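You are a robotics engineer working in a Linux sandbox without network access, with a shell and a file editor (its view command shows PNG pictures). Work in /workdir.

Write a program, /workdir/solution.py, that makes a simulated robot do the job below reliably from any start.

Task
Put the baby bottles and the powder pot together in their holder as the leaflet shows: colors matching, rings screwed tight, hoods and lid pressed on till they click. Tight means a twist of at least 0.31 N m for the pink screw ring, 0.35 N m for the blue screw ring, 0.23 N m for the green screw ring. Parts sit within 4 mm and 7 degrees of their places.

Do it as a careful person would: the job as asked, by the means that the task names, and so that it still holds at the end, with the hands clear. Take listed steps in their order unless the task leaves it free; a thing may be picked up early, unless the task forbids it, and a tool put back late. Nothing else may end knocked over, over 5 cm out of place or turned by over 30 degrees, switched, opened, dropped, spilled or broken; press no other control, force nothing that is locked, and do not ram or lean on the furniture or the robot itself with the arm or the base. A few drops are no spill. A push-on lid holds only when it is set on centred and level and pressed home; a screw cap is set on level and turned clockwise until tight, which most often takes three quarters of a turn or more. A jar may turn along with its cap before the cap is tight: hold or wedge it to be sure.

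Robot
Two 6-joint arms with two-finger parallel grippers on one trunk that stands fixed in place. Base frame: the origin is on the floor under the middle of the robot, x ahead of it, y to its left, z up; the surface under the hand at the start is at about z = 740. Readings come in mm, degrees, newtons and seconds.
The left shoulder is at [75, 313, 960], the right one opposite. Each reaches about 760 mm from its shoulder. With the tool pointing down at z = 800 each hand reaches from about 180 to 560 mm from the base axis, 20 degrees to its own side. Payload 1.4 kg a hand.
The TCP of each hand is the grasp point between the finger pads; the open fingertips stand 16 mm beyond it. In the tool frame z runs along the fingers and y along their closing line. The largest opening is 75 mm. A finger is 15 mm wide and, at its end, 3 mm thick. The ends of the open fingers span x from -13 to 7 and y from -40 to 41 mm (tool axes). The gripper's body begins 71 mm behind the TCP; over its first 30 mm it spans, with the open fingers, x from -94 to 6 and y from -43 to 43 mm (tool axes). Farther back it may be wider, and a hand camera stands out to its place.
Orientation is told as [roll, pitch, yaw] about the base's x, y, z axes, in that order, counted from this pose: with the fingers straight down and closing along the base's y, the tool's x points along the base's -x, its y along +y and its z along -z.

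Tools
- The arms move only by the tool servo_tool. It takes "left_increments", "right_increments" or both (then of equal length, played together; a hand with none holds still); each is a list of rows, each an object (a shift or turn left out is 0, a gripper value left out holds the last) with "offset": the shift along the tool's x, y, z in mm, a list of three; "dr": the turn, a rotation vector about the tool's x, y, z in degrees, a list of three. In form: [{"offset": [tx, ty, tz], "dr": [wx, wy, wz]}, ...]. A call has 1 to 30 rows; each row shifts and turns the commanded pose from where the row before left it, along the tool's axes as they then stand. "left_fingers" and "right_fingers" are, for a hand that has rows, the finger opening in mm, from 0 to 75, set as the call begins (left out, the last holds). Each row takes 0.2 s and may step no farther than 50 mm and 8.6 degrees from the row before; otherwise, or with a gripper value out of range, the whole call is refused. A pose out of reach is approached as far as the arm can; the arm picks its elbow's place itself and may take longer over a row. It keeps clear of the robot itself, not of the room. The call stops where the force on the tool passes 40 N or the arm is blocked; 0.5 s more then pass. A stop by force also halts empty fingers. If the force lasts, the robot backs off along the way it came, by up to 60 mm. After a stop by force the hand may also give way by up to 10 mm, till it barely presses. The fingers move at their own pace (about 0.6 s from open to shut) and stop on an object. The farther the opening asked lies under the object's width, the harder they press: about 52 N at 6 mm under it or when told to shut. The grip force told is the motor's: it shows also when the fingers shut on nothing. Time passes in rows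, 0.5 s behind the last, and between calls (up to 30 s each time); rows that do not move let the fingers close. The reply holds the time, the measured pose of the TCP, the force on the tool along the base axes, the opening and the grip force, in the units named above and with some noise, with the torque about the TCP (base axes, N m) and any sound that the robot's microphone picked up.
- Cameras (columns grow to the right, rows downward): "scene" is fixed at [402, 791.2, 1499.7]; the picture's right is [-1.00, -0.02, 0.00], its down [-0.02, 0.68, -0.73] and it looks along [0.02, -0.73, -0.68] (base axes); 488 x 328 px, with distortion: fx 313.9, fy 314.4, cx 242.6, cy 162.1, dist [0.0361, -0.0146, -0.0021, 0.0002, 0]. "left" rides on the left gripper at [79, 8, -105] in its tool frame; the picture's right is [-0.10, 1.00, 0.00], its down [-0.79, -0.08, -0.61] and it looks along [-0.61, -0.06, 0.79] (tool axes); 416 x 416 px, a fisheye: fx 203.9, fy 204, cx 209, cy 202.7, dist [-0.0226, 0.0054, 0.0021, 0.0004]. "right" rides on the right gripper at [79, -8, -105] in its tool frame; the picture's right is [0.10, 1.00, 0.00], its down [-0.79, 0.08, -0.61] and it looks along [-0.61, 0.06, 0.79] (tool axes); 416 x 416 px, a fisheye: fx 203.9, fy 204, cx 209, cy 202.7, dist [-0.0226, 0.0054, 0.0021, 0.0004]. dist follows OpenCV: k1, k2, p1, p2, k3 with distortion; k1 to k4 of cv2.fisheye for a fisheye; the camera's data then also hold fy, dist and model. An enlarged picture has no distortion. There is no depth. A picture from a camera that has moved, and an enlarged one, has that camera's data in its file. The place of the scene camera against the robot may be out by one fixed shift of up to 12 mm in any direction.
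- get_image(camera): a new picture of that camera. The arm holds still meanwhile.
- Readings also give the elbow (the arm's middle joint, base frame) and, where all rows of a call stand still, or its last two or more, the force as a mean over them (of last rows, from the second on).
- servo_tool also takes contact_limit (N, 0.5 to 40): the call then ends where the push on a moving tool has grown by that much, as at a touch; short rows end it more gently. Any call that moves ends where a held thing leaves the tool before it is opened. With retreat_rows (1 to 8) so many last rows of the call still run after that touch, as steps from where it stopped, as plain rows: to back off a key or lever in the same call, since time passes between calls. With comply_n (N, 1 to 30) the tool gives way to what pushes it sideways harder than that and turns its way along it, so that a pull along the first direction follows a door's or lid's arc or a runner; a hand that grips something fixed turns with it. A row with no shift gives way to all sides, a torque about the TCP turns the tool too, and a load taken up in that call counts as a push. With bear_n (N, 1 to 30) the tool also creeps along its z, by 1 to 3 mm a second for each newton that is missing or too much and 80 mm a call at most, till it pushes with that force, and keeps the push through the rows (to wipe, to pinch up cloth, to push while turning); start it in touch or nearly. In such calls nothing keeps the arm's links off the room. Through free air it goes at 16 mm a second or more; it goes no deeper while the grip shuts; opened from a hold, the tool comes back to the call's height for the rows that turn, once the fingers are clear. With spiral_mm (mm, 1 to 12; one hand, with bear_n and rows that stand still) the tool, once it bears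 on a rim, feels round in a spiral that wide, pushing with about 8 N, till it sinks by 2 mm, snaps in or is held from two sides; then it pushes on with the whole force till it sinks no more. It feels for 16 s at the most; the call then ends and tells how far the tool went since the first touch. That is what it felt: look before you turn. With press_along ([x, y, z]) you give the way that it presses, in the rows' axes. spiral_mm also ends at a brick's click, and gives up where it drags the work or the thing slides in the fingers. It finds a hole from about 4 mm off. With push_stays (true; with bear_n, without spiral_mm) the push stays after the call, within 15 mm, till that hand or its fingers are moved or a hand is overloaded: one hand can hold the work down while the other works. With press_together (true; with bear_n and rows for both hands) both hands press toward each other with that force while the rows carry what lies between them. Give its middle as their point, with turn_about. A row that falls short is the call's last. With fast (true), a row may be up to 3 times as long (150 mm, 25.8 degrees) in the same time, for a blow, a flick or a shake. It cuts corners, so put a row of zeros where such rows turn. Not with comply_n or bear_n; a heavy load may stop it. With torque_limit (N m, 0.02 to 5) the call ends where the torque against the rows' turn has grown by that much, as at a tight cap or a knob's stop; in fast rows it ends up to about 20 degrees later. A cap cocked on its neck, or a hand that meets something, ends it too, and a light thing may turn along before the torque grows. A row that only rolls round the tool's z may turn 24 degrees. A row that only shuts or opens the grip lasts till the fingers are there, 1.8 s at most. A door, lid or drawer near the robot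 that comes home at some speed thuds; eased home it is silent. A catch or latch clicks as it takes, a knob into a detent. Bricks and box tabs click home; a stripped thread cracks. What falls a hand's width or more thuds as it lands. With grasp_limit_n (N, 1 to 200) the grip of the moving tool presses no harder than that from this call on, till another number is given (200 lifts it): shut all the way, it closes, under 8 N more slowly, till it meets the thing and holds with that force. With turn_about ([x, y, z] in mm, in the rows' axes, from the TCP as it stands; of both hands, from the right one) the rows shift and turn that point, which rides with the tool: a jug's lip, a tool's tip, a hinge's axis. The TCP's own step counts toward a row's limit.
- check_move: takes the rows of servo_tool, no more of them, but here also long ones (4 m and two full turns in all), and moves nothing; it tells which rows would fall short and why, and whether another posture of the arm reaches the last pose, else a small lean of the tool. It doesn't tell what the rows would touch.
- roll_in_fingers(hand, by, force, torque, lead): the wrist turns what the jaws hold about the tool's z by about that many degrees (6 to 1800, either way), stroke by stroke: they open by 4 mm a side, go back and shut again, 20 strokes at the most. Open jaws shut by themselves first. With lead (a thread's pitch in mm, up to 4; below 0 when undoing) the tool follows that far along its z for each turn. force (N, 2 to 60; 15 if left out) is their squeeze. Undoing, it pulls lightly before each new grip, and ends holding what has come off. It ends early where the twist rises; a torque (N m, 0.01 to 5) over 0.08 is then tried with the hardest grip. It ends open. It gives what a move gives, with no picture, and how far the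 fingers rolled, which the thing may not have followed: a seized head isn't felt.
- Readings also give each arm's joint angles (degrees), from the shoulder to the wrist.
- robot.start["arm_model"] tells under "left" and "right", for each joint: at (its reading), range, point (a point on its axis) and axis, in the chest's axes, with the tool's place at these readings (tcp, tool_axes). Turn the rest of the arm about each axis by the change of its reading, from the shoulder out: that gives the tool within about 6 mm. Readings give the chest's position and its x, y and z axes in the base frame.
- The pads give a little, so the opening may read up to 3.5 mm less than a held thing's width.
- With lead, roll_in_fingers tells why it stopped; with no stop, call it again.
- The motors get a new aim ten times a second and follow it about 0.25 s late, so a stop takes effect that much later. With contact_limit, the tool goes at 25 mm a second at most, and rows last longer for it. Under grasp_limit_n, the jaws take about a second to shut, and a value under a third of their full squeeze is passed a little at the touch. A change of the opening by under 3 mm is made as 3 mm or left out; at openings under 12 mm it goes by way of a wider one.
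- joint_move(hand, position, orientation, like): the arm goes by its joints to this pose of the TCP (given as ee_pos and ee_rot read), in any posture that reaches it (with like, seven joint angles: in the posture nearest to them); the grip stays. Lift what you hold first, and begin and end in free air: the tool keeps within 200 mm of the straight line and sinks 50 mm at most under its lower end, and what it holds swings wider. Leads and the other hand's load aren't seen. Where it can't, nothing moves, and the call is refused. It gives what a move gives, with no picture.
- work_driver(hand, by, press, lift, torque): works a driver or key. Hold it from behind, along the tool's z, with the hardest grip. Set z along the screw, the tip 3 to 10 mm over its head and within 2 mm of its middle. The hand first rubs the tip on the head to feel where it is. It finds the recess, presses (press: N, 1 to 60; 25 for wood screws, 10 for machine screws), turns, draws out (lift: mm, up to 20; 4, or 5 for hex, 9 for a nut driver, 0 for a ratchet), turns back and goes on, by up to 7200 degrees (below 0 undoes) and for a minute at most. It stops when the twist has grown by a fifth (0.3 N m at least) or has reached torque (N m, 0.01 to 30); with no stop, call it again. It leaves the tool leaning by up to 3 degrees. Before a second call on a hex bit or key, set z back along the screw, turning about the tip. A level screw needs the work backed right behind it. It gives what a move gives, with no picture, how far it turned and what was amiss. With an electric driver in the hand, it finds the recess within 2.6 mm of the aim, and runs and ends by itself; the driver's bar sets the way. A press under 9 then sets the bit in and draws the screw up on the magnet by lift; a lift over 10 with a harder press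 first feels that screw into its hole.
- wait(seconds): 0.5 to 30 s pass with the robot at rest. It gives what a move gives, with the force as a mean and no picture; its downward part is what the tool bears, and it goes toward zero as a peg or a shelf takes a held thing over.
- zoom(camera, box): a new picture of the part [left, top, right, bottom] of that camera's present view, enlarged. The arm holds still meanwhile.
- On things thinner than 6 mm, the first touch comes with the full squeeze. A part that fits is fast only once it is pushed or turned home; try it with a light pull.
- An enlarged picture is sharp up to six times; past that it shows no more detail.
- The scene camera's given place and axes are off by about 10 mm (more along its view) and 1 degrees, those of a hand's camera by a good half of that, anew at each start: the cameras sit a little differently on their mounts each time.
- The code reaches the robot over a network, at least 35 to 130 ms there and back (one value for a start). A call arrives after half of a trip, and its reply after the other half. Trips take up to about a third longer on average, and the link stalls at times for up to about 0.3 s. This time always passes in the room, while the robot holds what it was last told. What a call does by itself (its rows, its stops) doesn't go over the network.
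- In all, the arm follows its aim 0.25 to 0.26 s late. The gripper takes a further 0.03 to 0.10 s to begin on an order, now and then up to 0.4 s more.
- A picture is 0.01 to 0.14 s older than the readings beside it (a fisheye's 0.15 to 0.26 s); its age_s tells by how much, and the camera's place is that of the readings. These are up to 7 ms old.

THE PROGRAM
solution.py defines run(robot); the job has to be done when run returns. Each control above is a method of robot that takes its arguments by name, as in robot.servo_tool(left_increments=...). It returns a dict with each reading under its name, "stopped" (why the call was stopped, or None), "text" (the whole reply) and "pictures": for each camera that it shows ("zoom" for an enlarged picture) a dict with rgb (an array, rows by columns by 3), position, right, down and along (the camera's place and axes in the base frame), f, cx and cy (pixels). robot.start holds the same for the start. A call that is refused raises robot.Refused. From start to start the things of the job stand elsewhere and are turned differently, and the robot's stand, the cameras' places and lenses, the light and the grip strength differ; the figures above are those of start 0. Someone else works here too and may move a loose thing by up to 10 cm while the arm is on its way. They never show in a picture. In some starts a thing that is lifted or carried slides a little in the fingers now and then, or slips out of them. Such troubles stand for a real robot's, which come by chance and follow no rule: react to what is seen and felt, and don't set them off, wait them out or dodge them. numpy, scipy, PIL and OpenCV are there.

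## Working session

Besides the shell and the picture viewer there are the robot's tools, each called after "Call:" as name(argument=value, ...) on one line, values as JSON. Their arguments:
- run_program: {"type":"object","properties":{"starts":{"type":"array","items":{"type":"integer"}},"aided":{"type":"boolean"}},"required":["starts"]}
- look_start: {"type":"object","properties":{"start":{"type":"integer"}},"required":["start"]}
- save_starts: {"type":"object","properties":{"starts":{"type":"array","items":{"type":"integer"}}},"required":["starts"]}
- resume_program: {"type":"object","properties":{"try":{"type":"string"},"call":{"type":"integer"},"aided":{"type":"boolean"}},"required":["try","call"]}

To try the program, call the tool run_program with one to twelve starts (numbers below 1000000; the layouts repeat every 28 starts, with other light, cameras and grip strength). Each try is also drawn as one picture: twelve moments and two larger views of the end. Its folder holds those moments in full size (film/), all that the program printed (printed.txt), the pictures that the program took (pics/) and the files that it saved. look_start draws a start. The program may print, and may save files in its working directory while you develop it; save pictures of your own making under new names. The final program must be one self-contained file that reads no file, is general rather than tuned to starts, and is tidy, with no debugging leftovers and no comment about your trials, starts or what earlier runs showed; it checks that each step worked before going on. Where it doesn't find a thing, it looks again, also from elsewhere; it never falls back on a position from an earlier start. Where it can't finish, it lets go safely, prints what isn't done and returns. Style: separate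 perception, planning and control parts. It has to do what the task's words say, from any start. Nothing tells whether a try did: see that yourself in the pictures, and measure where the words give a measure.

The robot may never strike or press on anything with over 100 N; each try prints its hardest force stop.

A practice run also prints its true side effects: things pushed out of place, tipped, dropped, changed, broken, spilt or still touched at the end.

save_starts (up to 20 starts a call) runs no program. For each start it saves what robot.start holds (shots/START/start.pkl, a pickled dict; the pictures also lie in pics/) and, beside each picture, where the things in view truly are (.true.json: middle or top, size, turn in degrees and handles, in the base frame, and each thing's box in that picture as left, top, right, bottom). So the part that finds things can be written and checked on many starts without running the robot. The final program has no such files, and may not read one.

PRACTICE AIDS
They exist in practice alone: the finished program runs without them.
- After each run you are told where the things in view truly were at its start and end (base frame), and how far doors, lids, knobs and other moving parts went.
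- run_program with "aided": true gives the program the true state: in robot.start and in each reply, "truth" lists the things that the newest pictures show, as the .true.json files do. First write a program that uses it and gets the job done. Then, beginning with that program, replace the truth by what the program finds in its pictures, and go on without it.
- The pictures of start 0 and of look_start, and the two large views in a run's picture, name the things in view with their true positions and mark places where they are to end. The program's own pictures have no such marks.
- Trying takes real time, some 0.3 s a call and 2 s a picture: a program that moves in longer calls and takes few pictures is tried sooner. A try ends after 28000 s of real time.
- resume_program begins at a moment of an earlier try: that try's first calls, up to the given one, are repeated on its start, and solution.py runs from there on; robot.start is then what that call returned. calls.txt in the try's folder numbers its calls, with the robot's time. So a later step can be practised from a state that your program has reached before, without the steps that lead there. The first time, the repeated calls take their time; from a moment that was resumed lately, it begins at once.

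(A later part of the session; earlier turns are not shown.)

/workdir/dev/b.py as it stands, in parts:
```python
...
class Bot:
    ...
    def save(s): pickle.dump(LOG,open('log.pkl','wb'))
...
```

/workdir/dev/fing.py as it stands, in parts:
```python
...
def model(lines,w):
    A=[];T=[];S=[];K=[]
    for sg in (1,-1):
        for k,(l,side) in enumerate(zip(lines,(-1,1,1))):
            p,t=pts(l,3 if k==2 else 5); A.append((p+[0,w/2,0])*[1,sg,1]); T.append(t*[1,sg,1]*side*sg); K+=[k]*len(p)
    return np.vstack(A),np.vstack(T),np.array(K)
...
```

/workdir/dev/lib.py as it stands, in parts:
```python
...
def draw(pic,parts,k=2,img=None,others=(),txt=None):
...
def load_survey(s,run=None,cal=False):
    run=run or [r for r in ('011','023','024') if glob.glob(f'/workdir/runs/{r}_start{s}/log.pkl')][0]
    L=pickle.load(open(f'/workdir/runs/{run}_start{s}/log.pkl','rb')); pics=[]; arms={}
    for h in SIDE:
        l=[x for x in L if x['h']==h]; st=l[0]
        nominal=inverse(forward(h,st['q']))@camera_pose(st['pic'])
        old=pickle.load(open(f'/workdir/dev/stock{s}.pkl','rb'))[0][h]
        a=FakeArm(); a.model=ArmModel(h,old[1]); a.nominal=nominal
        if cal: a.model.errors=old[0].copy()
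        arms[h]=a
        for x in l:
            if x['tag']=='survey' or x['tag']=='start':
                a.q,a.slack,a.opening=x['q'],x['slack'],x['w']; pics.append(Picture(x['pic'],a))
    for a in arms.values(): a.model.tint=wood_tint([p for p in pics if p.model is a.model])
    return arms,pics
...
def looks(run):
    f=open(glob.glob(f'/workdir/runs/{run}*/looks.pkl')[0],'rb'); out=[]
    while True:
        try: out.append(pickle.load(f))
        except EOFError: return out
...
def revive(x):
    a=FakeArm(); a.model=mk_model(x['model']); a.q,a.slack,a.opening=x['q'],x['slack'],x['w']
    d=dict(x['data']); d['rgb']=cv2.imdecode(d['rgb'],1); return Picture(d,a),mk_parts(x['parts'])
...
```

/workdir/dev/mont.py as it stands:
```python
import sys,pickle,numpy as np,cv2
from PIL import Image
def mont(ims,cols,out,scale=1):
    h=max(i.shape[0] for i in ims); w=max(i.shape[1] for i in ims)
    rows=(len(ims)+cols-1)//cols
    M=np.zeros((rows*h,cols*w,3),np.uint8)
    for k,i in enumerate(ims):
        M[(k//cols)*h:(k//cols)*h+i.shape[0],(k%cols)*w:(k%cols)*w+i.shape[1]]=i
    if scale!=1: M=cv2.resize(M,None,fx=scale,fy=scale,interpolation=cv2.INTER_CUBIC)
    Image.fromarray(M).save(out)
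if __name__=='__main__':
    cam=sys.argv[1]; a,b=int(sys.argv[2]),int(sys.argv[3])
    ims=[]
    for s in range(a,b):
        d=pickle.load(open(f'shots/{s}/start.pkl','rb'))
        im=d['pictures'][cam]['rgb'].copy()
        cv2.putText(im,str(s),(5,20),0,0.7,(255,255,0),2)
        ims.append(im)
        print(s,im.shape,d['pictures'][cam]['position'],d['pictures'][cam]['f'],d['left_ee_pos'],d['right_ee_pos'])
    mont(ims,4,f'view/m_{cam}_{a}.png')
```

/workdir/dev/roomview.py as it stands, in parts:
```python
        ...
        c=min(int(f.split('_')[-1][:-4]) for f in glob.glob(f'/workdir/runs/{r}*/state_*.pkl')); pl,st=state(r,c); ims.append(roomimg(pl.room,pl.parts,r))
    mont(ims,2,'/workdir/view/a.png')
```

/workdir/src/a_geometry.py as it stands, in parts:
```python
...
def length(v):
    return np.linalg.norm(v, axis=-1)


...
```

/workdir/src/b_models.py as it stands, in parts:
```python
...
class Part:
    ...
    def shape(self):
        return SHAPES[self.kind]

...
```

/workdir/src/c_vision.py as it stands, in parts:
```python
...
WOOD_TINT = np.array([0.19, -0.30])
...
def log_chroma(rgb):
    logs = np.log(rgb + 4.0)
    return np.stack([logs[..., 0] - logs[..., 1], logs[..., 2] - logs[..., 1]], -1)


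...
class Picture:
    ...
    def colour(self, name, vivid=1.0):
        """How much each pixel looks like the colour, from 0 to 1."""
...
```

```bash
cd /workdir && cut -c1-260 runs/027_start20/log.txt | head -230
```

```text
   0.0 #0  take_stock
  42.1 #39  === step, cpu 39
  42.1 #39  take R Carry(right cream pot@[ 510.8 -176.6  790. ]/0 lean 2 -> seat [ 391. -326.  798.] lean 2 cost 0.8)
  77.4 #42    ~ fit_parts pic22 ['well', 'well', 'well', 'well'] Fit q0.82 s0.93 d[-1.1  1.9  0. ]
  77.4 #43    ~ judge pic23 Sight 0.85 cream pot@[ 510.  -174.9  791.7]/0 d[-0.8  1.7  1.7] [milk powder pot [515.0, -174.0, 770.0] yaw 19.0 tilt 0 z[740.0, 801.0]]
  79.7 #44    centre [-1.2  1.2 -5.8] -> [-1.2  1.2 -5.8] 0
  82.3 #45    . r 6 grasp_limit_n=40 right_fingers=0 T[ 510.  -175.5  790.8] yaw 9 lean 3 F [-3.09, -1.04, 0.16] M [-0.02, 0.01, 0.01] w 50.9   
  83.9 #46    take -> True 
  83.9 #46  seat R yellow well@[ 390.3 -323.8  768. ]/0
  83.9 #46    sight_seat R yellow well@[ 390.3 -323.8  768. ]/0
  86.3 #48      ~ fit_parts pic24 ['well', 'well', 'well', 'well'] Fit q0.66 s1.00 d[ 1.4 -0.7  0.1]
  86.3 #48      look_at_held R
  86.3 #49        ~ fit_tilted pic25 cream pot@[ 435.1 -347.1  857. ]/0 d[ 1.5  0.4 -0.5] score 0.85 [milk powder pot [439.0, -346.0, 836.0] yaw 19.0 tilt 1 z[805.0, 866.0]]
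  86.3 #49        look_at_held -> None inside [-0.1  0.2 49.7] axis [  -3.   -0. -100.]
  86.3 #50      ~ fit_parts pic26 ['well'] Fit q0.79 s1.00 d[ 0.6  0.6 -0.4]
  86.3 #50      sight_seat -> (T[ 390.6 -324.3  797.2] yaw 9 lean 2, [ 392.3 -323.9  747.6]) 
  86.3 #50    lower_on R T[ 390.6 -324.3  797.2] yaw 9 lean 2 [ 392.3 -323.9  747.6]
  93.8 #55      centre [  1.1   0.3 -31.2] -> [  2.3  -0.4 -27.9] 3
  95.8 #56      . r 7 contact_limit=16 T[ 390.4 -324.5  799.8] yaw 9 lean 1 F [0.1, 0.1, -0.1] M [0.04, 0.03, 0.03] w 50.9   
  97.5 #57      . r 6 bear_n=5 press_along= T[ 390.8 -324.3  799. ] yaw 9 lean 1 F [-0.34, -0.52, 4.73] M [0.05, -0.11, 0.02] w 50.9   
  97.5 #57      lower_on -> 1.73 
 101.2 #61    ~ fit_parts pic27 ['pot'] Fit q0.74 s0.91 d[-0.7  0.1  2.8]
 101.2 #61    ~ fit_tilted pic27 cream pot@[ 391.  -324.4  800.8]/0 d[-0.7  0.1  2.8] score 0.65 [milk powder pot [395.0, -323.0, 779.0] yaw 19.0 tilt 0 z[748.0, 809.0]]
 101.2 #61  === step, cpu 45
 101.2 #61  take L Carry(left pink bottle@[373.  173.1 820. ]/0 lean 12 -> seat [386. -85. 828.] lean 12 cost 0.3)
 107.1 #65    ~ judge pic29 Sight 0.62 pink bottle@[374.7 173.6 823.1]/0 d[1.6 0.5 3.1] [pink baby bottle [376.0, 174.0, 796.0] yaw -142.0 tilt 0 z[740.0, 852.0]]
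 109.6 #66    centre [0.5 1.6 0.6] -> [0.5 1.6 0.6] 0
 112.0 #67    . l 6 grasp_limit_n=40 left_fingers=0 T[372.  174.1 820.4] yaw -19 lean 12 F [-0.36, -0.19, 1.22] M [-0.06, 0.03, 0.04] w 51.2   
 113.5 #68    take -> True 
 113.5 #68  seat L pink well@[386.5 -84.6 768. ]/0
 113.5 #68    sight_seat L pink well@[386.5 -84.6 768. ]/0
 116.1 #70      ~ fit_parts pic30 ['well', 'well', 'well', 'well'] Fit q0.62 s1.00 d[ 0.2 -1.2 -0.2]
 116.1 #70      ~ review pic30 moved [] gone ['blue bottle']
 116.1 #70      look_at_held L
 116.1 #71        ~ fit_tilted pic31 pink bottle@[414.5 -39.5 921.3]/0 d[-0.4  0.1 -2.1] score 0.68 [pink baby bottle [418.0, -40.0, 896.0] yaw -144.0 tilt 0 z[840.0, 952.0]]
 116.1 #71        look_at_held -> None inside [14.   0.2 78.2] axis [-20.  -0. -98.]
 116.1 #72      ~ fit_parts pic32 ['well'] Fit q0.95 s1.00 d[ 0.5  1.4 -1. ]
 116.1 #72      sight_seat -> (T[385.  -83.5 826.4] yaw -19 lean 12, [387.1 -84.3 747. ]) 
 116.1 #72    lower_on L T[385.  -83.5 826.4] yaw -19 lean 12 [387.1 -84.3 747. ]
 124.1 #77      centre [ -0.6  -2.1 -24.7] -> [ -1.    0.5 -28.1] 3
 126.3 #78      . l 7 contact_limit=16 T[384.9 -83.  830.1] yaw -19 lean 12 F [1.8, -2.3, 0.8] M [0.03, 0.02, 0.06] w 50.9   
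 128.1 #79      . l 6 bear_n=5 press_along= T[385.  -83.3 828.8] yaw -19 lean 12 F [1.94, -2.5, 2.72] M [0.08, 0.09, -0.01] w 50.9   
 128.1 #79      lower_on -> 2.37 
 131.6 #83    ~ fit_parts pic33 ['bottle'] Fit q0.81 s0.80 d[-1.3  1.6  3.9]
 131.6 #83    ~ fit_tilted pic33 pink bottle@[385.3 -84.1 831.9]/0 d[-1.3  1.6  3.9] score 0.64 [pink baby bottle [391.0, -83.0, 804.0] yaw -145.0 tilt 0 z[748.0, 860.0]]
 131.6 #83  === step, cpu 46
 131.6 #83  take R Carry(right green bottle@[286.8 110.6 820. ]/0 lean 7 -> seat [ 390. -246.  828.] lean 7 cost 0.1)
 141.2 #87    ~ judge pic35 Sight 0.84 green bottle@[286.5 109.8 821.3]/0 d[-0.4 -0.8  1.3] [green baby bottle [290.0, 112.0, 796.0] yaw -101.0 tilt 0 z[740.0, 852.0]]
 143.6 #88    centre [ 0.1  1.3 -2.2] -> [ 0.1  1.3 -2.2] 0
 146.0 #89    . r 6 grasp_limit_n=40 right_fingers=0 T[286.  106.7 819.5] yaw 59 lean 7 F [0.25, 0.25, 1.73] M [0.03, 0.03, 0.0] w 51.2   
 147.5 #90    take -> True 
 147.5 #90  seat R green well@[ 390.1 -245.7  768. ]/0
 147.5 #90    sight_seat R green well@[ 390.1 -245.7  768. ]/0
 152.2 #92      ~ fit_parts pic36 ['well', 'well', 'well', 'well'] Fit q0.57 s0.99 d[-0.6  1.8 -0.7]
 152.2 #92      look_at_held R
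 152.2 #93        ~ fit_tilted pic37 green bottle@[ 431.9 -220.3  886.4]/0 d[-0.1  0.2  1.8] score 0.65 [green baby bottle [437.0, -218.0, 861.0] yaw -101.0 tilt 0 z[804.0, 917.0]]
 152.2 #93        look_at_held -> None inside [ 5.9  0.4 76.3] axis [-12.  -0. -99.]
 152.2 #94      ~ fit_parts pic38 ['well'] Fit q0.89 s1.00 d[-1.1  0.3 -0.8]
 152.2 #94      sight_seat -> (T[ 387.6 -246.3  823.7] yaw 59 lean 7, [ 389.  -243.6  747.2]) 
 152.2 #94    lower_on R T[ 387.6 -246.3  823.7] yaw 59 lean 7 [ 389.  -243.6  747.2]
 155.6 #96      centre [  0.5   0.2 -30. ] -> [  0.5   0.2 -30. ] 0
 157.6 #97      . r 7 contact_limit=16 T[ 387.1 -246.4  826. ] yaw 59 lean 6 F [1.1, -0.5, 2.0] M [0.06, 0.05, 0.01] w 51.2   
 159.4 #98      . r 6 bear_n=5 press_along= T[ 387.1 -246.5  825.8] yaw 59 lean 6 F [-0.66, -0.56, 4.79] M [0.1, 0.02, -0.01] w 51.2   
 159.4 #98      lower_on -> 2.14 
 162.9 #102    ~ fit_parts pic39 ['bottle'] Fit q0.92 s0.79 d[-2.1 -1.3  3.7]
 162.9 #102    ~ fit_tilted pic39 green bottle@[ 388.  -245.2  831.7]/0 d[-2.1 -1.3  3.7] score 0.75 [green baby bottle [393.0, -243.0, 804.0] yaw -101.0 tilt 0 z[748.0, 860.0]]
 162.9 #102  === step, cpu 48
 162.9 #102  take R Carry(right blue bottle@[341.8  14.6 820. ]/0 lean 0 -> seat [ 389. -164.  828.] lean 0 cost 0.1)
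 166.6 #104    ~ fit_parts pic40 ['well', 'well', 'well', 'well'] Fit q0.73 s0.97 d[-1.  -1.6 -0.1]
 166.6 #105    ~ judge pic41 Sight 0.83 blue bottle@[339.8  14.3 823.2]/0 d[-2.  -0.4  3.2] [blue baby bottle [345.0, 16.0, 796.0] yaw -98.0 tilt 0 z[740.0, 852.0]]
 169.0 #106    centre [-0.6 -0.7 -0.7] -> [-0.6 -0.7 -0.7] 0
 171.3 #107    . r 6 grasp_limit_n=40 right_fingers=0 T[340.2  14.4 823.5] yaw 49 lean 0 F [0.23, -0.08, 2.3] M [0.03, 0.02, -0.01] w 51.2   
 172.9 #108    take -> True 
 172.9 #108  seat R blue well@[ 387.8 -165.5  768. ]/0
 172.9 #108    sight_seat R blue well@[ 387.8 -165.5  768. ]/0
 176.8 #110      ~ fit_parts pic42 ['well', 'well', 'well', 'well'] Fit q0.65 s0.95 d[ 1.2  0.8 -0.5]
 176.8 #110      look_at_held R
 176.8 #111        ~ fit_tilted pic43 blue bottle@[ 435.5 -166.7  884.4]/1 d[ 0.1  0.1 -0.1] score 0.65 [blue baby bottle [440.0, -166.0, 858.0] yaw -133.0 tilt 1 z[801.0, 915.0]]
 176.8 #111        look_at_held -> None inside [-0.4  0.2 80.3] axis [   1.   -0. -100.]
 176.8 #112      ~ fit_parts pic44 ['well'] Fit q0.93 s0.96 d[ 0.4  0.8 -0.9]
 176.8 #112      sight_seat -> (T[ 388.5 -163.9  827.4] yaw 14 lean 0, [ 388.2 -163.9  747.1]) 
 176.8 #112    lower_on R T[ 388.5 -163.9  827.4] yaw 14 lean 0 [ 388.2 -163.9  747.1]
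 181.6 #115      centre [ -1.2   1.4 -30.6] -> [  0.8   0.2 -28. ] 1
 183.8 #116      . r 7 contact_limit=16 T[ 388.7 -164.5  830.7] yaw 14 lean -1 F [0.1, -0.4, 3.8] M [-0.01, -0.05, -0.02] w 51.2   
 185.5 #117      . r 6 bear_n=5 press_along= T[ 388.6 -164.3  830.7] yaw 14 lean -1 F [0.25, 0.28, 4.97] M [0.05, -0.06, -0.02] w 51.2   
 185.5 #117      lower_on -> 3.28 
 189.1 #121    ~ fit_parts pic45 ['bottle'] Fit q0.87 s0.88 d[-1.2 -0.7  4.1]
 189.1 #121    ~ fit_tilted pic45 blue bottle@[ 386.6 -165.4  832.1]/0 d[-1.2 -0.7  4.1] score 0.75 [blue baby bottle [393.0, -164.0, 804.0] yaw -133.0 tilt 0 z[748.0, 860.0]]
 189.1 #121  === step, cpu 50
 189.1 #121  take R Carry(right teal vent@[ 406.5 -504.2  757.4]/85 lean 43 -> seat [ 390. -245.  863.] lean -42 cost 2.8)
 193.1 #123    ~ review pic46 moved ['teal vent [ 6. -9.  3.]'] gone []
 193.1 #124    ~ judge pic47 Sight 0.94 teal vent@[ 410.5 -505.2  757.5]/84 d[ 4.1 -1.   0.1] [vent tube [441.0, -524.0, 756.0] yaw -123.0 tilt 88 z[730.0, 783.0]]
 195.2 #125    centre [-0.1 -0.7  1.1] -> [-0.1 -0.7  1.1] 0
 198.0 #126    . r 6 grasp_limit_n=22 right_fingers=0 T[ 405.9 -501.1  762.6] yaw -36 lean 41 F [0.26, 0.38, 1.0] M [-0.01, 0.05, -0.01] w 33.3   
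 199.8 #127    take -> True 
 199.8 #127  seat R green well@[ 389.7 -244.7  768. ]/0
 199.8 #127    sight_seat R green well@[ 389.7 -244.7  768. ]/0
 205.5 #129      ~ fit_parts pic48 ['well', 'well', 'well', 'well'] Fit q0.29 s0.63 d[-2.3  0.1  0.1]
 205.5 #129      ~ fit_parts pic48 ['well', 'well', 'well', 'well'] Fit q0.29 s0.63 d[-2.3  0.1  0.1]
 205.5 #129      look_at_held R
 205.5 #130        ~ fit_tilted pic49 teal vent@[ 390.8 -195.3 1010.1]/3 d[ 0.2  0.2 -0.1] score 0.70 [vent tube [394.0, -196.0, 975.0] yaw -124.0 tilt 4 z[923.0, 1026.0]]
 205.5 #130        look_at_held -> None inside [-57.9  -2.4  75.4] axis [ 64.   3. -76.]
 205.5 #131      ~ fit_parts pic50 ['bottle'] Fit q0.35 s1.00 d[-1.3  0.2  7.2]
 205.5 #131      sight_seat -> (T[ 388.1 -248.8  889.1] yaw -86 lean -40, [ 388.4 -244.5  794.2]) 
 205.5 #131    lower_on R T[ 388.1 -248.8  889.1] yaw -86 lean -40 [ 388.4 -244.5  794.2]
 212.0 #133      . r 8 contact_limit=16 T[ 387.2 -247.9  890. ] yaw -86 lean -40 F [-0.3, 0.5, 0.8] M [0.03, 0.02, -0.03] w 33.3   
 212.0 #133      lower_on -> 0.86 
 215.2 #136    ~ fit_parts pic51 ['vent'] Fit q1.00 s1.00 d[0.5 0.2 1.3]
 215.2 #136    ~ fit_tilted pic51 teal vent@[ 390.1 -244.5  864.3]/1 d[0.5 0.2 1.3] score 0.93 [vent tube [393.0, -243.0, 825.0] yaw -128.0 tilt 0 z[775.0, 875.0]]
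 215.2 #136  === step, cpu 51
 215.2 #136  take R Carry(right teal vent@[ 529.7 -267.7  760.7]/79 lean 18 -> seat [386. -85. 863.] lean -60 cost 4.2)
 231.4 #139    ~ judge pic53 Sight 0.93 teal vent@[ 529.9 -267.5  757.9]/80 d[ 0.2  0.1 -2.8] [vent tube [565.0, -282.0, 752.0] yaw -114.0 tilt 81 z[723.0, 781.0]]
 236.5 #142    centre [-3.5  0.6 -5. ] -> [-0.2 -0.5 -1.4] 2
 239.2 #143    . r 6 grasp_limit_n=22 right_fingers=0 T[ 528.3 -263.9  765.4] yaw -21 lean 19 F [-1.06, -0.44, 1.04] M [-0.01, -0.01, -0.02] w 33.3   
 241.2 #144    take -> True 
 241.2 #144  seat R pink well@[386.  -84.7 768. ]/0
 241.2 #144    sight_seat R pink well@[386.  -84.7 768. ]/0
 249.6 #147      look_at_held R
 249.6 #148        ~ fit_tilted pic55 teal vent@[385.5 -86.9 972.1]/2 d[-0.1 -0.5 -2.2] score 0.80 [vent tube [389.0, -83.0, 935.0] yaw 57.0 tilt 2 z[885.0, 986.0]]
 249.6 #148        look_at_held -> None inside [-77.2  -1.2  55.5] axis [ 85.   2. -52.]
 249.6 #149      ~ fit_parts pic56 ['bottle'] Fit q0.79 s0.92 d[-0.5 -0.4  4.7]
 249.6 #149      sight_seat -> (T[380.3 -80.  886.5] yaw 141 lean -59, [385.5 -85.1 791.7]) 
 249.6 #149    lower_on R T[380.3 -80.  886.5] yaw 141 lean -59 [385.5 -85.1 791.7]
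 255.7 #151      . r 8 contact_limit=16 T[379.8 -80.7 887.9] yaw 140 lean -59 F [-0.2, -0.1, 0.5] M [-0.07, -0.02, 0.0] w 33.3   
 255.7 #151      lower_on -> 1.45 
 258.8 #154    ~ fit_parts pic57 ['vent'] Fit q1.00 s1.00 d[ 1.2 -1.   0. ]
 258.8 #154    ~ fit_tilted pic57 teal vent@[387.2 -85.7 863. ]/7 d[ 1.2 -1.   0. ] score 0.99 [vent tube [391.0, -83.0, 825.0] yaw 54.0 tilt 0 z[775.0, 875.0]]
 258.8 #154  === step, cpu 64
 258.8 #154  take R Carry(right teal vent@[ 551.8 -467.1  761.5]/78 lean 43 -> seat [ 388. -165.  863.] lean -35 cost 2.7)
 266.8 #158    ~ judge pic59 Sight 0.92 teal vent@[ 551.  -466.8  758. ]/76 d[-0.8  0.2 -3.6] [vent tube [564.0, -497.0, 752.0] yaw -172.0 tilt 81 z[719.0, 784.0]]
 269.3 #159    centre [ 0.2 -1.5 -0.6] -> [ 0.2 -1.5 -0.6] 0
 272.1 #160    . r 6 grasp_limit_n=22 right_fingers=0 T[ 548.3 -460.4  763.4] yaw -69 lean 41 F [-0.51, 0.31, 1.04] M [0.07, 0.03, 0.02] w 33.3   
 274.1 #161    take -> True 
 274.1 #161  seat R blue well@[ 387.8 -164.7  768. ]/0
 274.1 #161    sight_seat R blue well@[ 387.8 -164.7  768. ]/0
 279.5 #163      ~ fit_parts pic60 ['well', 'well', 'well', 'well'] Fit q0.28 s0.67 d[-1.7 -0.2  1.2]
 279.5 #163      ~ fit_parts pic60 ['well', 'well', 'well', 'well'] Fit q0.28 s0.67 d[-1.7 -0.2  1.2]
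 279.5 #163      look_at_held R
 279.5 #164        ~ fit_tilted pic61 teal vent@[ 386.3 -216.8  971.3]/1 d[ 0.4  0.2 -0.2] score 0.61 [vent tube [388.0, -218.0, 936.0] yaw 132.0 tilt 5 z[884.0, 987.0]]
 279.5 #164        look_at_held -> None inside [-51.5   0.3  81.5] axis [ 57.   0. -82.]
 279.5 #165      ~ fit_parts pic62 ['bottle'] Fit q0.38 s0.65 d[ 1.  -3.2  8.4]
 279.5 #165      sight_seat -> (T[ 388.5 -171.6  891.7] yaw -90 lean -35, [ 388.8 -167.9  795.4]) 
 279.5 #165    lower_on R T[ 388.5 -171.6  891.7] yaw -90 lean -35 [ 388.8 -167.9  795.4]
 286.2 #167      . r 9 contact_limit=16 T[ 389.6 -173.2  893. ] yaw -89 lean -34 F [0.8, -0.2, 0.5] M [-0.02, 0.05, 0.02] w 33.3   
 286.2 #167      lower_on -> 1.33 
 289.3 #170    ~ fit_parts pic63 ['vent'] Fit q1.00 s1.00 d[ 1.6 -1.7 -1. ]
 289.3 #170    ~ fit_tilted pic63 teal vent@[ 389.5 -166.4  862. ]/6 d[ 1.6 -1.7 -1. ] score 0.86 [vent tube [392.0, -164.0, 825.0] yaw 127.0 tilt 0 z[775.0, 875.0]]
 289.3 #170  === step, cpu 65
 289.3 #170  take R Carry(right amber teat@[ 384.7 -436.   748. ]/0 lean 0 -> seat [ 388. -165.  873.] lean 0 cost 1.2)
 292.8 #173    ~ judge pic65 Sight 0.55 amber teat@[ 382.1 -436.1  748.3]/0 d[-2.5 -0.   0.3] [rubber teat [389.0, -434.0, 758.0] yaw 12.0 tilt 0 z[740.0, 776.0]]
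 294.9 #174    centre [-1.4 -1.   0.2] -> [-1.4 -1.   0.2] 0
 298.0 #175    . r 6 grasp_limit_n=10 right_fingers=0 T[ 382.1 -434.2  756.4] yaw -39 lean 0 F [-0.7, 0.42, 0.61] M [0.01, 0.02, 0.02] w 27.2   
 299.6 #176    take -> True 
 299.6 #176  seat R blue well@[ 387.8 -164.7  768. ]/0
 299.6 #176    sight_seat R blue well@[ 387.8 -164.7  768. ]/0
 303.2 #178      ~ fit_parts pic66 ['well', 'well', 'well', 'well'] Fit q0.41 s0.60 d[-0.5 -1.5  0.1]
 303.2 #178      ~ fit_parts pic66 ['well', 'well', 'well', 'well'] Fit q0.41 s0.60 d[-0.5 -1.5  0.1]
 303.2 #178      look_at_held R
 303.2 #179        ~ fit_tilted pic67 amber teat@[ 440.8 -165.5  918.5]/1 d[-0.6  0.7 -2. ] score 0.65 [rubber teat [447.0, -167.0, 930.0] yaw 11.0 tilt 1 z[912.0, 949.0]]
 303.2 #179        look_at_held -> None inside [-0.3  0.1 18.2] axis [   0.    0. -100.]
 303.2 #180      ~ fit_parts pic68 ['bottle', 'vent'] Fit q0.88 s0.98 d[0.6 1.2 0.4]
 303.2 #180      sight_seat -> (T[ 389.  -164.8  883.5] yaw -39 lean 0, [ 389.3 -164.9  865.4]) 
 303.2 #180    lower_on R T[ 389.  -164.8  883.5] yaw -39 lean 0 [ 389.3 -164.9  865.4]
 309.5 #184      centre [ -0.    1.  -14.5] -> [  0.2  -0.3 -11.1] 2
 311.4 #185      . r 3 contact_limit=16 T[ 389.6 -164.4  887. ] yaw -39 lean 0 F [-0.8, -0.7, 1.3] M [-0.02, -0.01, -0.04] w 33.0   
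 311.4 #185      lower_on -> 3.44 
 314.1 #188    ~ fit_parts pic69 ['teat'] Fit q0.25 s0.82 d[ 1.9 -5.7 -1.5]
 314.1 #188    ~ fit_tilted pic69 amber teat@[ 390.6 -171.9  871.5]/3 d[ 1.9 -5.7 -1.5] score 0.41 [rubber teat [400.0, -171.0, 888.0] yaw 9.0 tilt 24 z[861.0, 914.0]]
 314.1 #188  === step, cpu 67
 314.1 #188  take R Carry(right amber teat@[ 320.6 -571.1  748. ]/0 lean 0 -> seat [ 390. -246.  873.] lean 0 cost 1.2)
 318.0 #191    ~ judge pic71 Sight 0.55 amber teat@[ 319.4 -571.7  746.7]/0 d[ 2.2  3.2 -1.3] [rubber teat [321.0, -574.0, 758.0] yaw -122.0 tilt 0 z[740.0, 776.0]]
 320.0 #192    centre [ 0.3 -0.8  0.6] -> [ 0.3 -0.8  0.6] 0
 322.9 #193    . r 6 grasp_limit_n=10 right_fingers=0 T[ 318.2 -571.   756.7] yaw -49 lean 0 F [-0.57, 0.73, 1.63] M [-0.03, -0.02, 0.02] w 26.9   
 324.5 #194    take -> True 
 324.5 #194  seat R green well@[ 389.9 -246.1  768. ]/0
 324.5 #194    sight_seat R green well@[ 389.9 -246.1  768. ]/0
 327.7 #196      ~ fit_parts pic72 ['well', 'well', 'well', 'well'] Fit q0.48 s0.67 d[0.1 1.  0.2]
 327.7 #196      look_at_held R
 327.7 #197        ~ fit_tilted pic73 amber teat@[ 389.6 -296.5  920.4]/0 d[-0.8  1.   0.7] score 0.62 [rubber teat [396.0, -299.0, 931.0] yaw -125.0 tilt 0 z[913.0, 949.0]]
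 327.7 #197        look_at_held -> None inside [-0.2 -0.  17.3] axis [   1.   -0. -100.]
 327.7 #198      ~ fit_parts pic74 ['bottle', 'vent'] Fit q0.87 s0.92 d[-0.1  0.7  0.3]
 327.7 #198      sight_seat -> (T[ 389.3 -244.3  882.7] yaw -49 lean 0, [ 389.3 -244.4  865.3]) 
 327.7 #198    lower_on R T[ 389.3 -244.3  882.7] yaw -49 lean 0 [ 389.3 -244.4  865.3]
 335.2 #203      centre [  0.2   1.6 -13.3] -> [ -0.    0.1 -10.4] 3
 336.5 #204      . r 3 contact_limit=16 T[ 390.2 -244.9  888.4] yaw -49 lean 0 F [0.1, 0.0, 4.9] M [0.04, 0.03, 0.0] w 26.9   
 336.5 #204      lower_on -> 5.68 
 337.7 #205    sight_seat R green well@[ 389.5 -245.1  768. ]/0
 339.1 #207      ~ fit_parts pic75 ['well', 'well', 'well', 'well'] Fit q0.49 s0.67 d[ 1.  -0.6  0.3]
 339.1 #207      look_at_held R
 339.1 #208        ~ fit_tilted pic76 amber teat@[ 389.1 -296.6  919.2]/5 d[ 0.4 -0.8  2.2] score 0.65 [rubber teat [395.0, -301.0, 929.0] yaw -126.0 tilt 12 z[906.0, 952.0]]
 339.1 #208        look_at_held -> None inside [-1.7  0.  15.1] axis [   9.   -3. -100.]
 339.1 #209      ~ fit_parts pic77 ['bottle', 'vent'] Fit q0.90 s0.90 d[-0.3  1.1 -1.1]
 339.1 #209      sight_seat -> (T[ 390.4 -243.9  879.1] yaw -50 lean -5, [ 390.3 -244.5  863.9]) 
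 339.1 #209    lower_on R T[ 390.4 -243.9  879.1] yaw -50 lean -5 [ 390.3 -244.5  863.9]
 345.7 #213      centre [ -0.4   0.9 -13.9] -> [ -0.5   0.  -10.7] 2
 347.6 #214      . r 3 contact_limit=16 T[ 390.7 -244.   884. ] yaw -50 lean -5 F [1.0, 0.0, 2.9] M [-0.05, 0.03, 0.0] w 33.3   
 347.6 #214      lower_on -> 4.96 
 348.8 #215    sight_seat R green well@[ 390.5 -245.6  768. ]/0
 350.0 #217      ~ fit_parts pic78 ['well', 'well', 'well', 'well'] Fit q0.46 s0.66 d[-2.2 -0.1  0.6]
 350.0 #217      look_at_held R
 350.0 #218        ~ fit_tilted pic79 amber teat@[ 385.4 -293.1  931. ]/2 d[-4.6  3.6 12.4] score 0.44 [rubber teat [398.0, -301.0, 928.0] yaw -126.0 tilt 14 z[905.0, 951.0]]
 350.0 #218        ~ fit_tilted pic79 amber teat@[ 387.8 -297.9  919.6]/1 d[-2.2 -1.1  1.1] score 0.43 [rubber teat [398.0, -301.0, 928.0] yaw -126.0 tilt 14 z[905.0, 951.0]]
 350.0 #218        ~ fit_tilted pic79 amber teat@[ 388.5 -291.3  928. ]/15 d[-1.4  5.3  9.3] score 0.47 [rubber teat [398.0, -301.0, 928.0] yaw -126.0 tilt 14 z[905.0, 951.0]]
 350.0 #218        ~ fit_tilted pic79 amber teat@[ 392.6 -299.9  920. ]/13 d[ 2.5 -3.   1.6] score 0.61 [rubber teat [398.0, -301.0, 928.0] yaw -126.0 tilt 14 z[905.0, 951.0]]
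 350.0 #218        ~ fit_tilted pic79 amber teat@[ 388.3 -291.9  927.8]/27 d[-1.4  4.6  8.8] score 0.47 [rubber teat [398.0, -301.0, 928.0] yaw -126.0 tilt 14 z[905.0, 951.0]]
 350.0 #218        ~ fit_tilted pic79 amber teat@[ 392.6 -299.9  919.9]/13 d[ 2.5 -2.9  1.9] score 0.61 [rubber teat [398.0, -301.0, 928.0] yaw -126.0 tilt 14 z[905.0, 951.0]]
 350.0 #218        look_at_held -> None inside [-3.8  0.2 13.3] axis [-14.  -7. -99.]
 350.0 #219      ~ fit_parts pic80 ['bottle', 'vent'] Fit q0.81 s1.00 d[0.1 0.8 0.8]
 350.0 #219      sight_seat -> (T[ 384.7 -240.5  878.4] yaw -44 lean 8, [ 388.2 -244.9  865.8]) 
 350.0 #219    lower_on R T[ 384.7 -240.5  878.4] yaw -44 lean 8 [ 388.2 -244.9  865.8]
 358.4 #224      centre [  1.6   1.3 -11.5] -> [  1.4   1.4 -10.5] 3
 359.7 #225      . r 3 contact_limit=16 T[ 384.8 -239.8  885.5] yaw -44 lean 8 F [-0.3, -0.8, 4.9] M [-0.03, -0.02, 0.05] w 33.3   
 359.7 #225      lower_on -> 7.10 
 360.9 #226    MISHAP it does not go into its place
 360.9 #226  let_go
 360.9 #226  === step, cpu 70
 360.9 #226  take R Carry(right amber teat@[ 392.6 -299.9  919.9]/13 lean 5 -> seat [ 388. -246.  873.] lean 5 cost 1.3)
 364.8 #228    ~ fit_parts pic81 ['well', 'well', 'well', 'well'] Fit q0.45 s0.64 d[ 3.2  1.3 -0.6]
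 364.8 #228    ~ fit_parts pic81 ['well', 'well', 'well', 'well'] Fit q0.45 s0.64 d[ 3.2  1.3 -0.6]
 364.8 #228    take -> False 
 364.8 #228  === step, cpu 71
 364.8 #228  take R Carry(right amber teat@[ 398.  -298.7  975.1]/5 lean 12 -> seat [ 391. -244.  873.] lean 12 cost 1.7)
 367.3 #230    ~ fit_parts pic82 ['well', 'well', 'well', 'well'] Fit q0.40 s0.69 d[ 0.4  0.6 -0.4]
 367.3 #230    ~ fit_parts pic82 ['well', 'well', 'well', 'well'] Fit q0.40 s0.69 d[ 0.4  0.6 -0.4]
 367.3 #230    take -> False 
 367.3 #230  === step, cpu 71
 367.3 #230  take R Carry(right amber teat@[ 412.3 -300.9 1033.7]/6 lean 25 -> seat [ 392. -244.  873.] lean 25 cost 3.0)
 370.0 #232    take -> False 
 370.0 #232  === step, cpu 72
 370.0 #232  take R Carry(right amber teat@[ 429.6 -302.5 1100.5]/18 lean 38 -> seat [ 392. -244.  873.] lean 20 cost 2.8)
```

View /workdir/runs/027_start20/film.png

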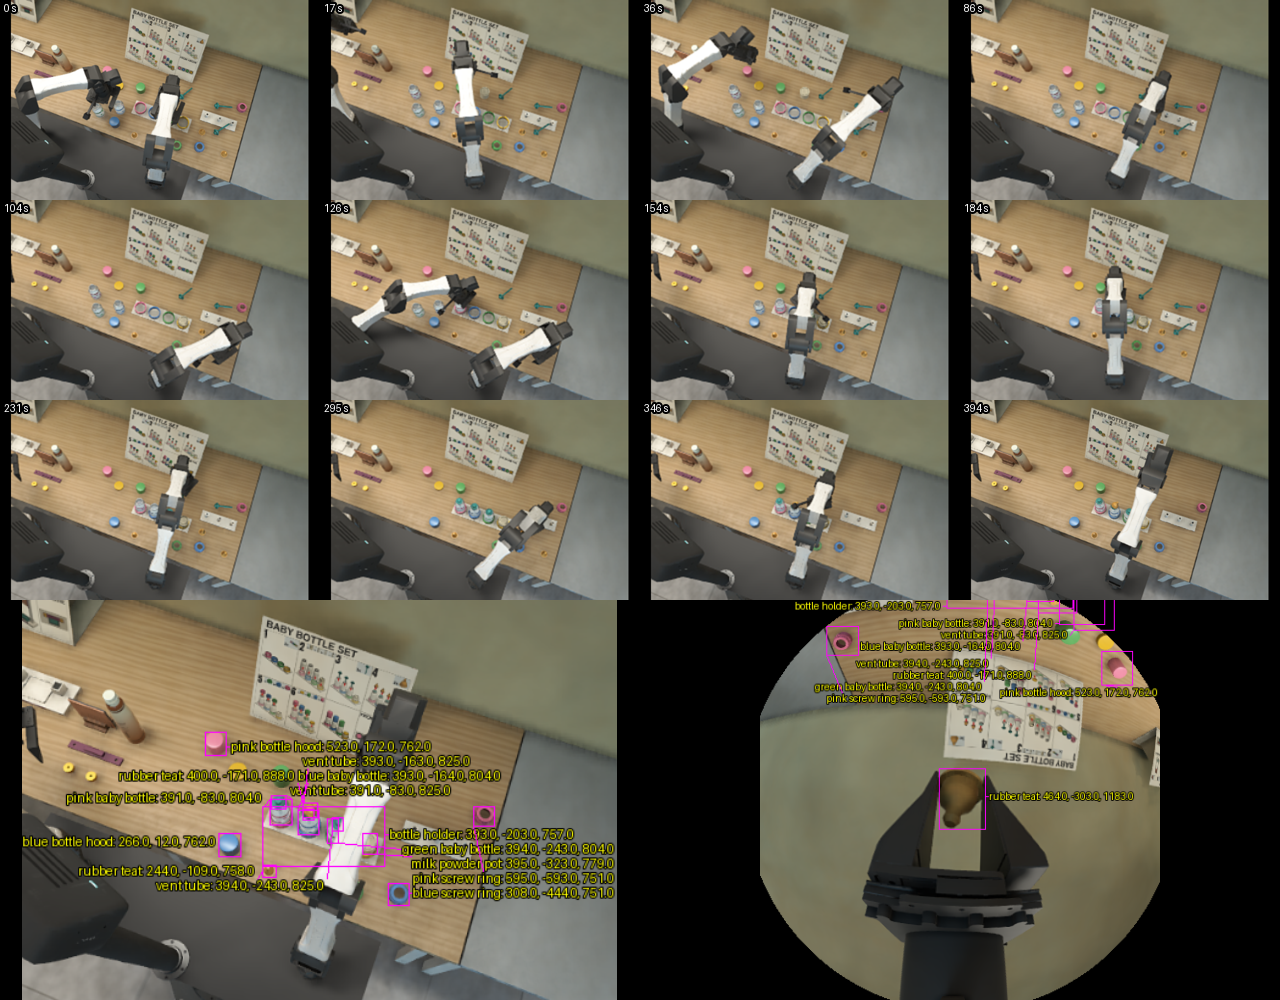

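```bash
cd /workdir && cat > dev/lk.py <<'E'
import sys; sys.path.insert(0,'/workdir/dev')
from lib import *
# usage: lk.py run n n n ...   (raw pictures with the model's parts drawn in; suffix r = raw only)
L=looks(sys.argv[1]); ims=[]
for a in sys.argv[2:]:
    n=int(a.rstrip('r')); x=[l for l in L if l['n']==n][0]; pic,P=revive(x)
    k=480/pic.rgb.shape[1]
    im=draw(pic,[] if a.endswith('r') else [p for p in P if length(p.centre-pic.eye)<420],k=k,others=P)
    cv2.putText(im,a,(4,14),0,0.5,(255,255,0)); ims.append(im[:480,:480])
while len(ims)%3 and len(ims)>3: ims.append(0*ims[0])
rows=[np.hstack(ims[i:i+3]) for i in range(0,len(ims),3)]
Image.fromarray(np.vstack(rows)).save('/workdir/view/a.png')
E
export OMP_NUM_THREADS=1; python3 dev/lk.py 027 65 67 68 69 73 74; grep -n -i -B1 -A6 teat exp/p*.py | head -80
```

```text
exp/p2.py-33-    v.pose=pose(W+25*Z); e.look(h,v,'vent in',2,(3,3,3)); e.truth('vent','blue baby')
exp/p2.py:34:    # teat
exp/p2.py:35:    t=e.part('teat',near=[389,-434]); t.pose=pose(flat(e.at('teat',[389,-434]))+740*Z)
exp/p2.py:36:    T=e.down(h,t.pose[:3,3]+21*Z); e.go(h,shifted(T,200*Z),right_fingers=50); e.line(h,shifted(T,60*Z)); t.pose=e.look(h,t,'teat')
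exp/p2.py:37:    T=e.down(h,flat(t.pose[:3,3])+761*Z); e.line(h,T,15); e.nudge(h,T[:3,3],tol=1); e.show(h,'at teat')
exp/p2.py-38-    e.fingers(h,0,6,grasp_limit_n=10); e.show(h,'shut'); G=inverse(a.tool)@t.pose
exp/p2.py:39:    e.line(h,shifted(T,160*Z)); t.pose=a.tool@G; t.pose=e.look(h,t,'teat held',4,(2,2,2)); G=inverse(a.tool)@t.pose; print(G); e.truth('teat')
exp/p2.py:40:    P=e.down(h,W+(115+21)*Z); e.go(h,shifted(P,40*Z)); e.line(h,shifted(P,16*Z),10); e.nudge(h,W,G[:3,3],1); e.pic(h,'teat near',[110,60,310,260])
exp/p2.py:41:    e.line(h,shifted(a.tool,-22*Z),5,contact_limit=4); e.show(h,'teat down'); print(apply(a.tool@G,[0,0,0])); e.pic(h,'teat down',[110,60,310,260])
exp/p2.py:42:    e.fingers(h,50); e.line(h,shifted(a.tool,55*Z)); t.pose=pose(W+115*Z); e.look(h,t,'teat on',2,(3,3,3)); e.truth('vent','blue baby','teat')
exp/p2.py-43-    # ring
exp/p2.py-44-    r=e.part('ring','blue'); r.pose=pose(flat(e.at('blue screw'))+740*Z)
exp/p2.py-45-    T=e.down(h,r.pose[:3,3]+20*Z); e.go(h,shifted(T,200*Z),right_fingers=72); e.line(h,shifted(T,60*Z)); r.pose=e.look(h,r,'ring')
exp/p2.py-46-    T=e.down(h,flat(r.pose[:3,3])+760*Z); e.line(h,T,15); e.nudge(h,T[:3,3],tol=1); e.show(h,'at ring')
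exp/p2.py-47-    e.fingers(h,0,6,grasp_limit_n=30); e.show(h,'shut'); G=inverse(a.tool)@r.pose
exp/p2.py-48-    e.line(h,shifted(T,190*Z)); r.pose=a.tool@G; r.pose=e.look(h,r,'ring held',4,(2,2,2)); G=inverse(a.tool)@r.pose; print(G); e.truth('blue screw')
--
exp/p2.py-51-    e.line(h,shifted(a.tool,-26*Z),5,contact_limit=5); e.show(h,'ring down'); print(apply(a.tool@G,[0,0,0])); e.pic(h,'ring down',[110,60,310,260])
exp/p2.py:52:    e.truth('blue screw','blue baby','teat')
exp/p2.py-53-    e.hold(h,8,bear_n=10); e.show(h,'bear');  e.truth('blue screw','blue baby')
```

View /workdir/view/a.png

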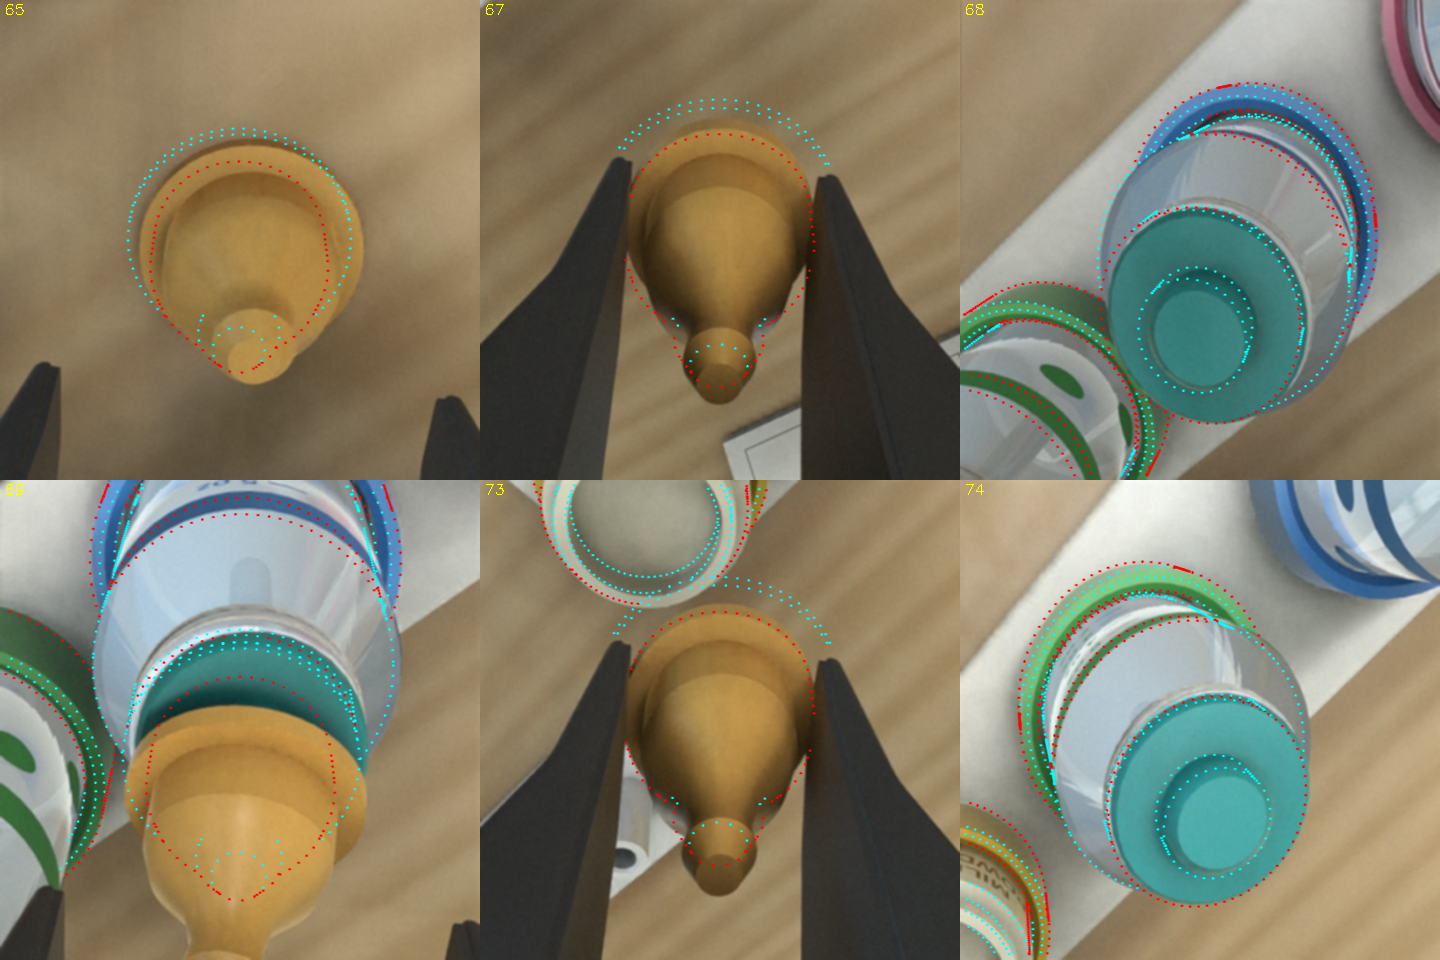

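```bash
cd /workdir && cat > dev/t11.py <<'E'
import sys; sys.path.insert(0,'/workdir/dev')
from lib import *
L=looks('027'); ims=[]
for n in (65,67,71,73,76,69):
    pic,P=revive([l for l in L if l['n']==n][0])
    m=pic.colour('amber'); chroma = log_chroma(pic.rgb) - pic.model.tint + WOOD_TINT
    s=np.clip((length(chroma)-0.3)/0.7,0,1)
    print(pic.rgb.shape, pic.model.tint)
    im=np.vstack([cv2.resize(x,(240,240)) for x in (pic.rgb,np.dstack([m*255]*3),np.dstack([s*255]*3))]); ims.append(im.astype(np.uint8))
Image.fromarray(np.hstack(ims)).save('/workdir/view/a.png')
E
python3 dev/t11.py
```

```text
(416, 416, 3) [ 0.14 -0.28]
(416, 416, 3) [ 0.14 -0.28]
(416, 416, 3) [ 0.14 -0.28]
(416, 416, 3) [ 0.14 -0.28]
(416, 416, 3) [ 0.14 -0.28]
(416, 416, 3) [ 0.14 -0.28]
```

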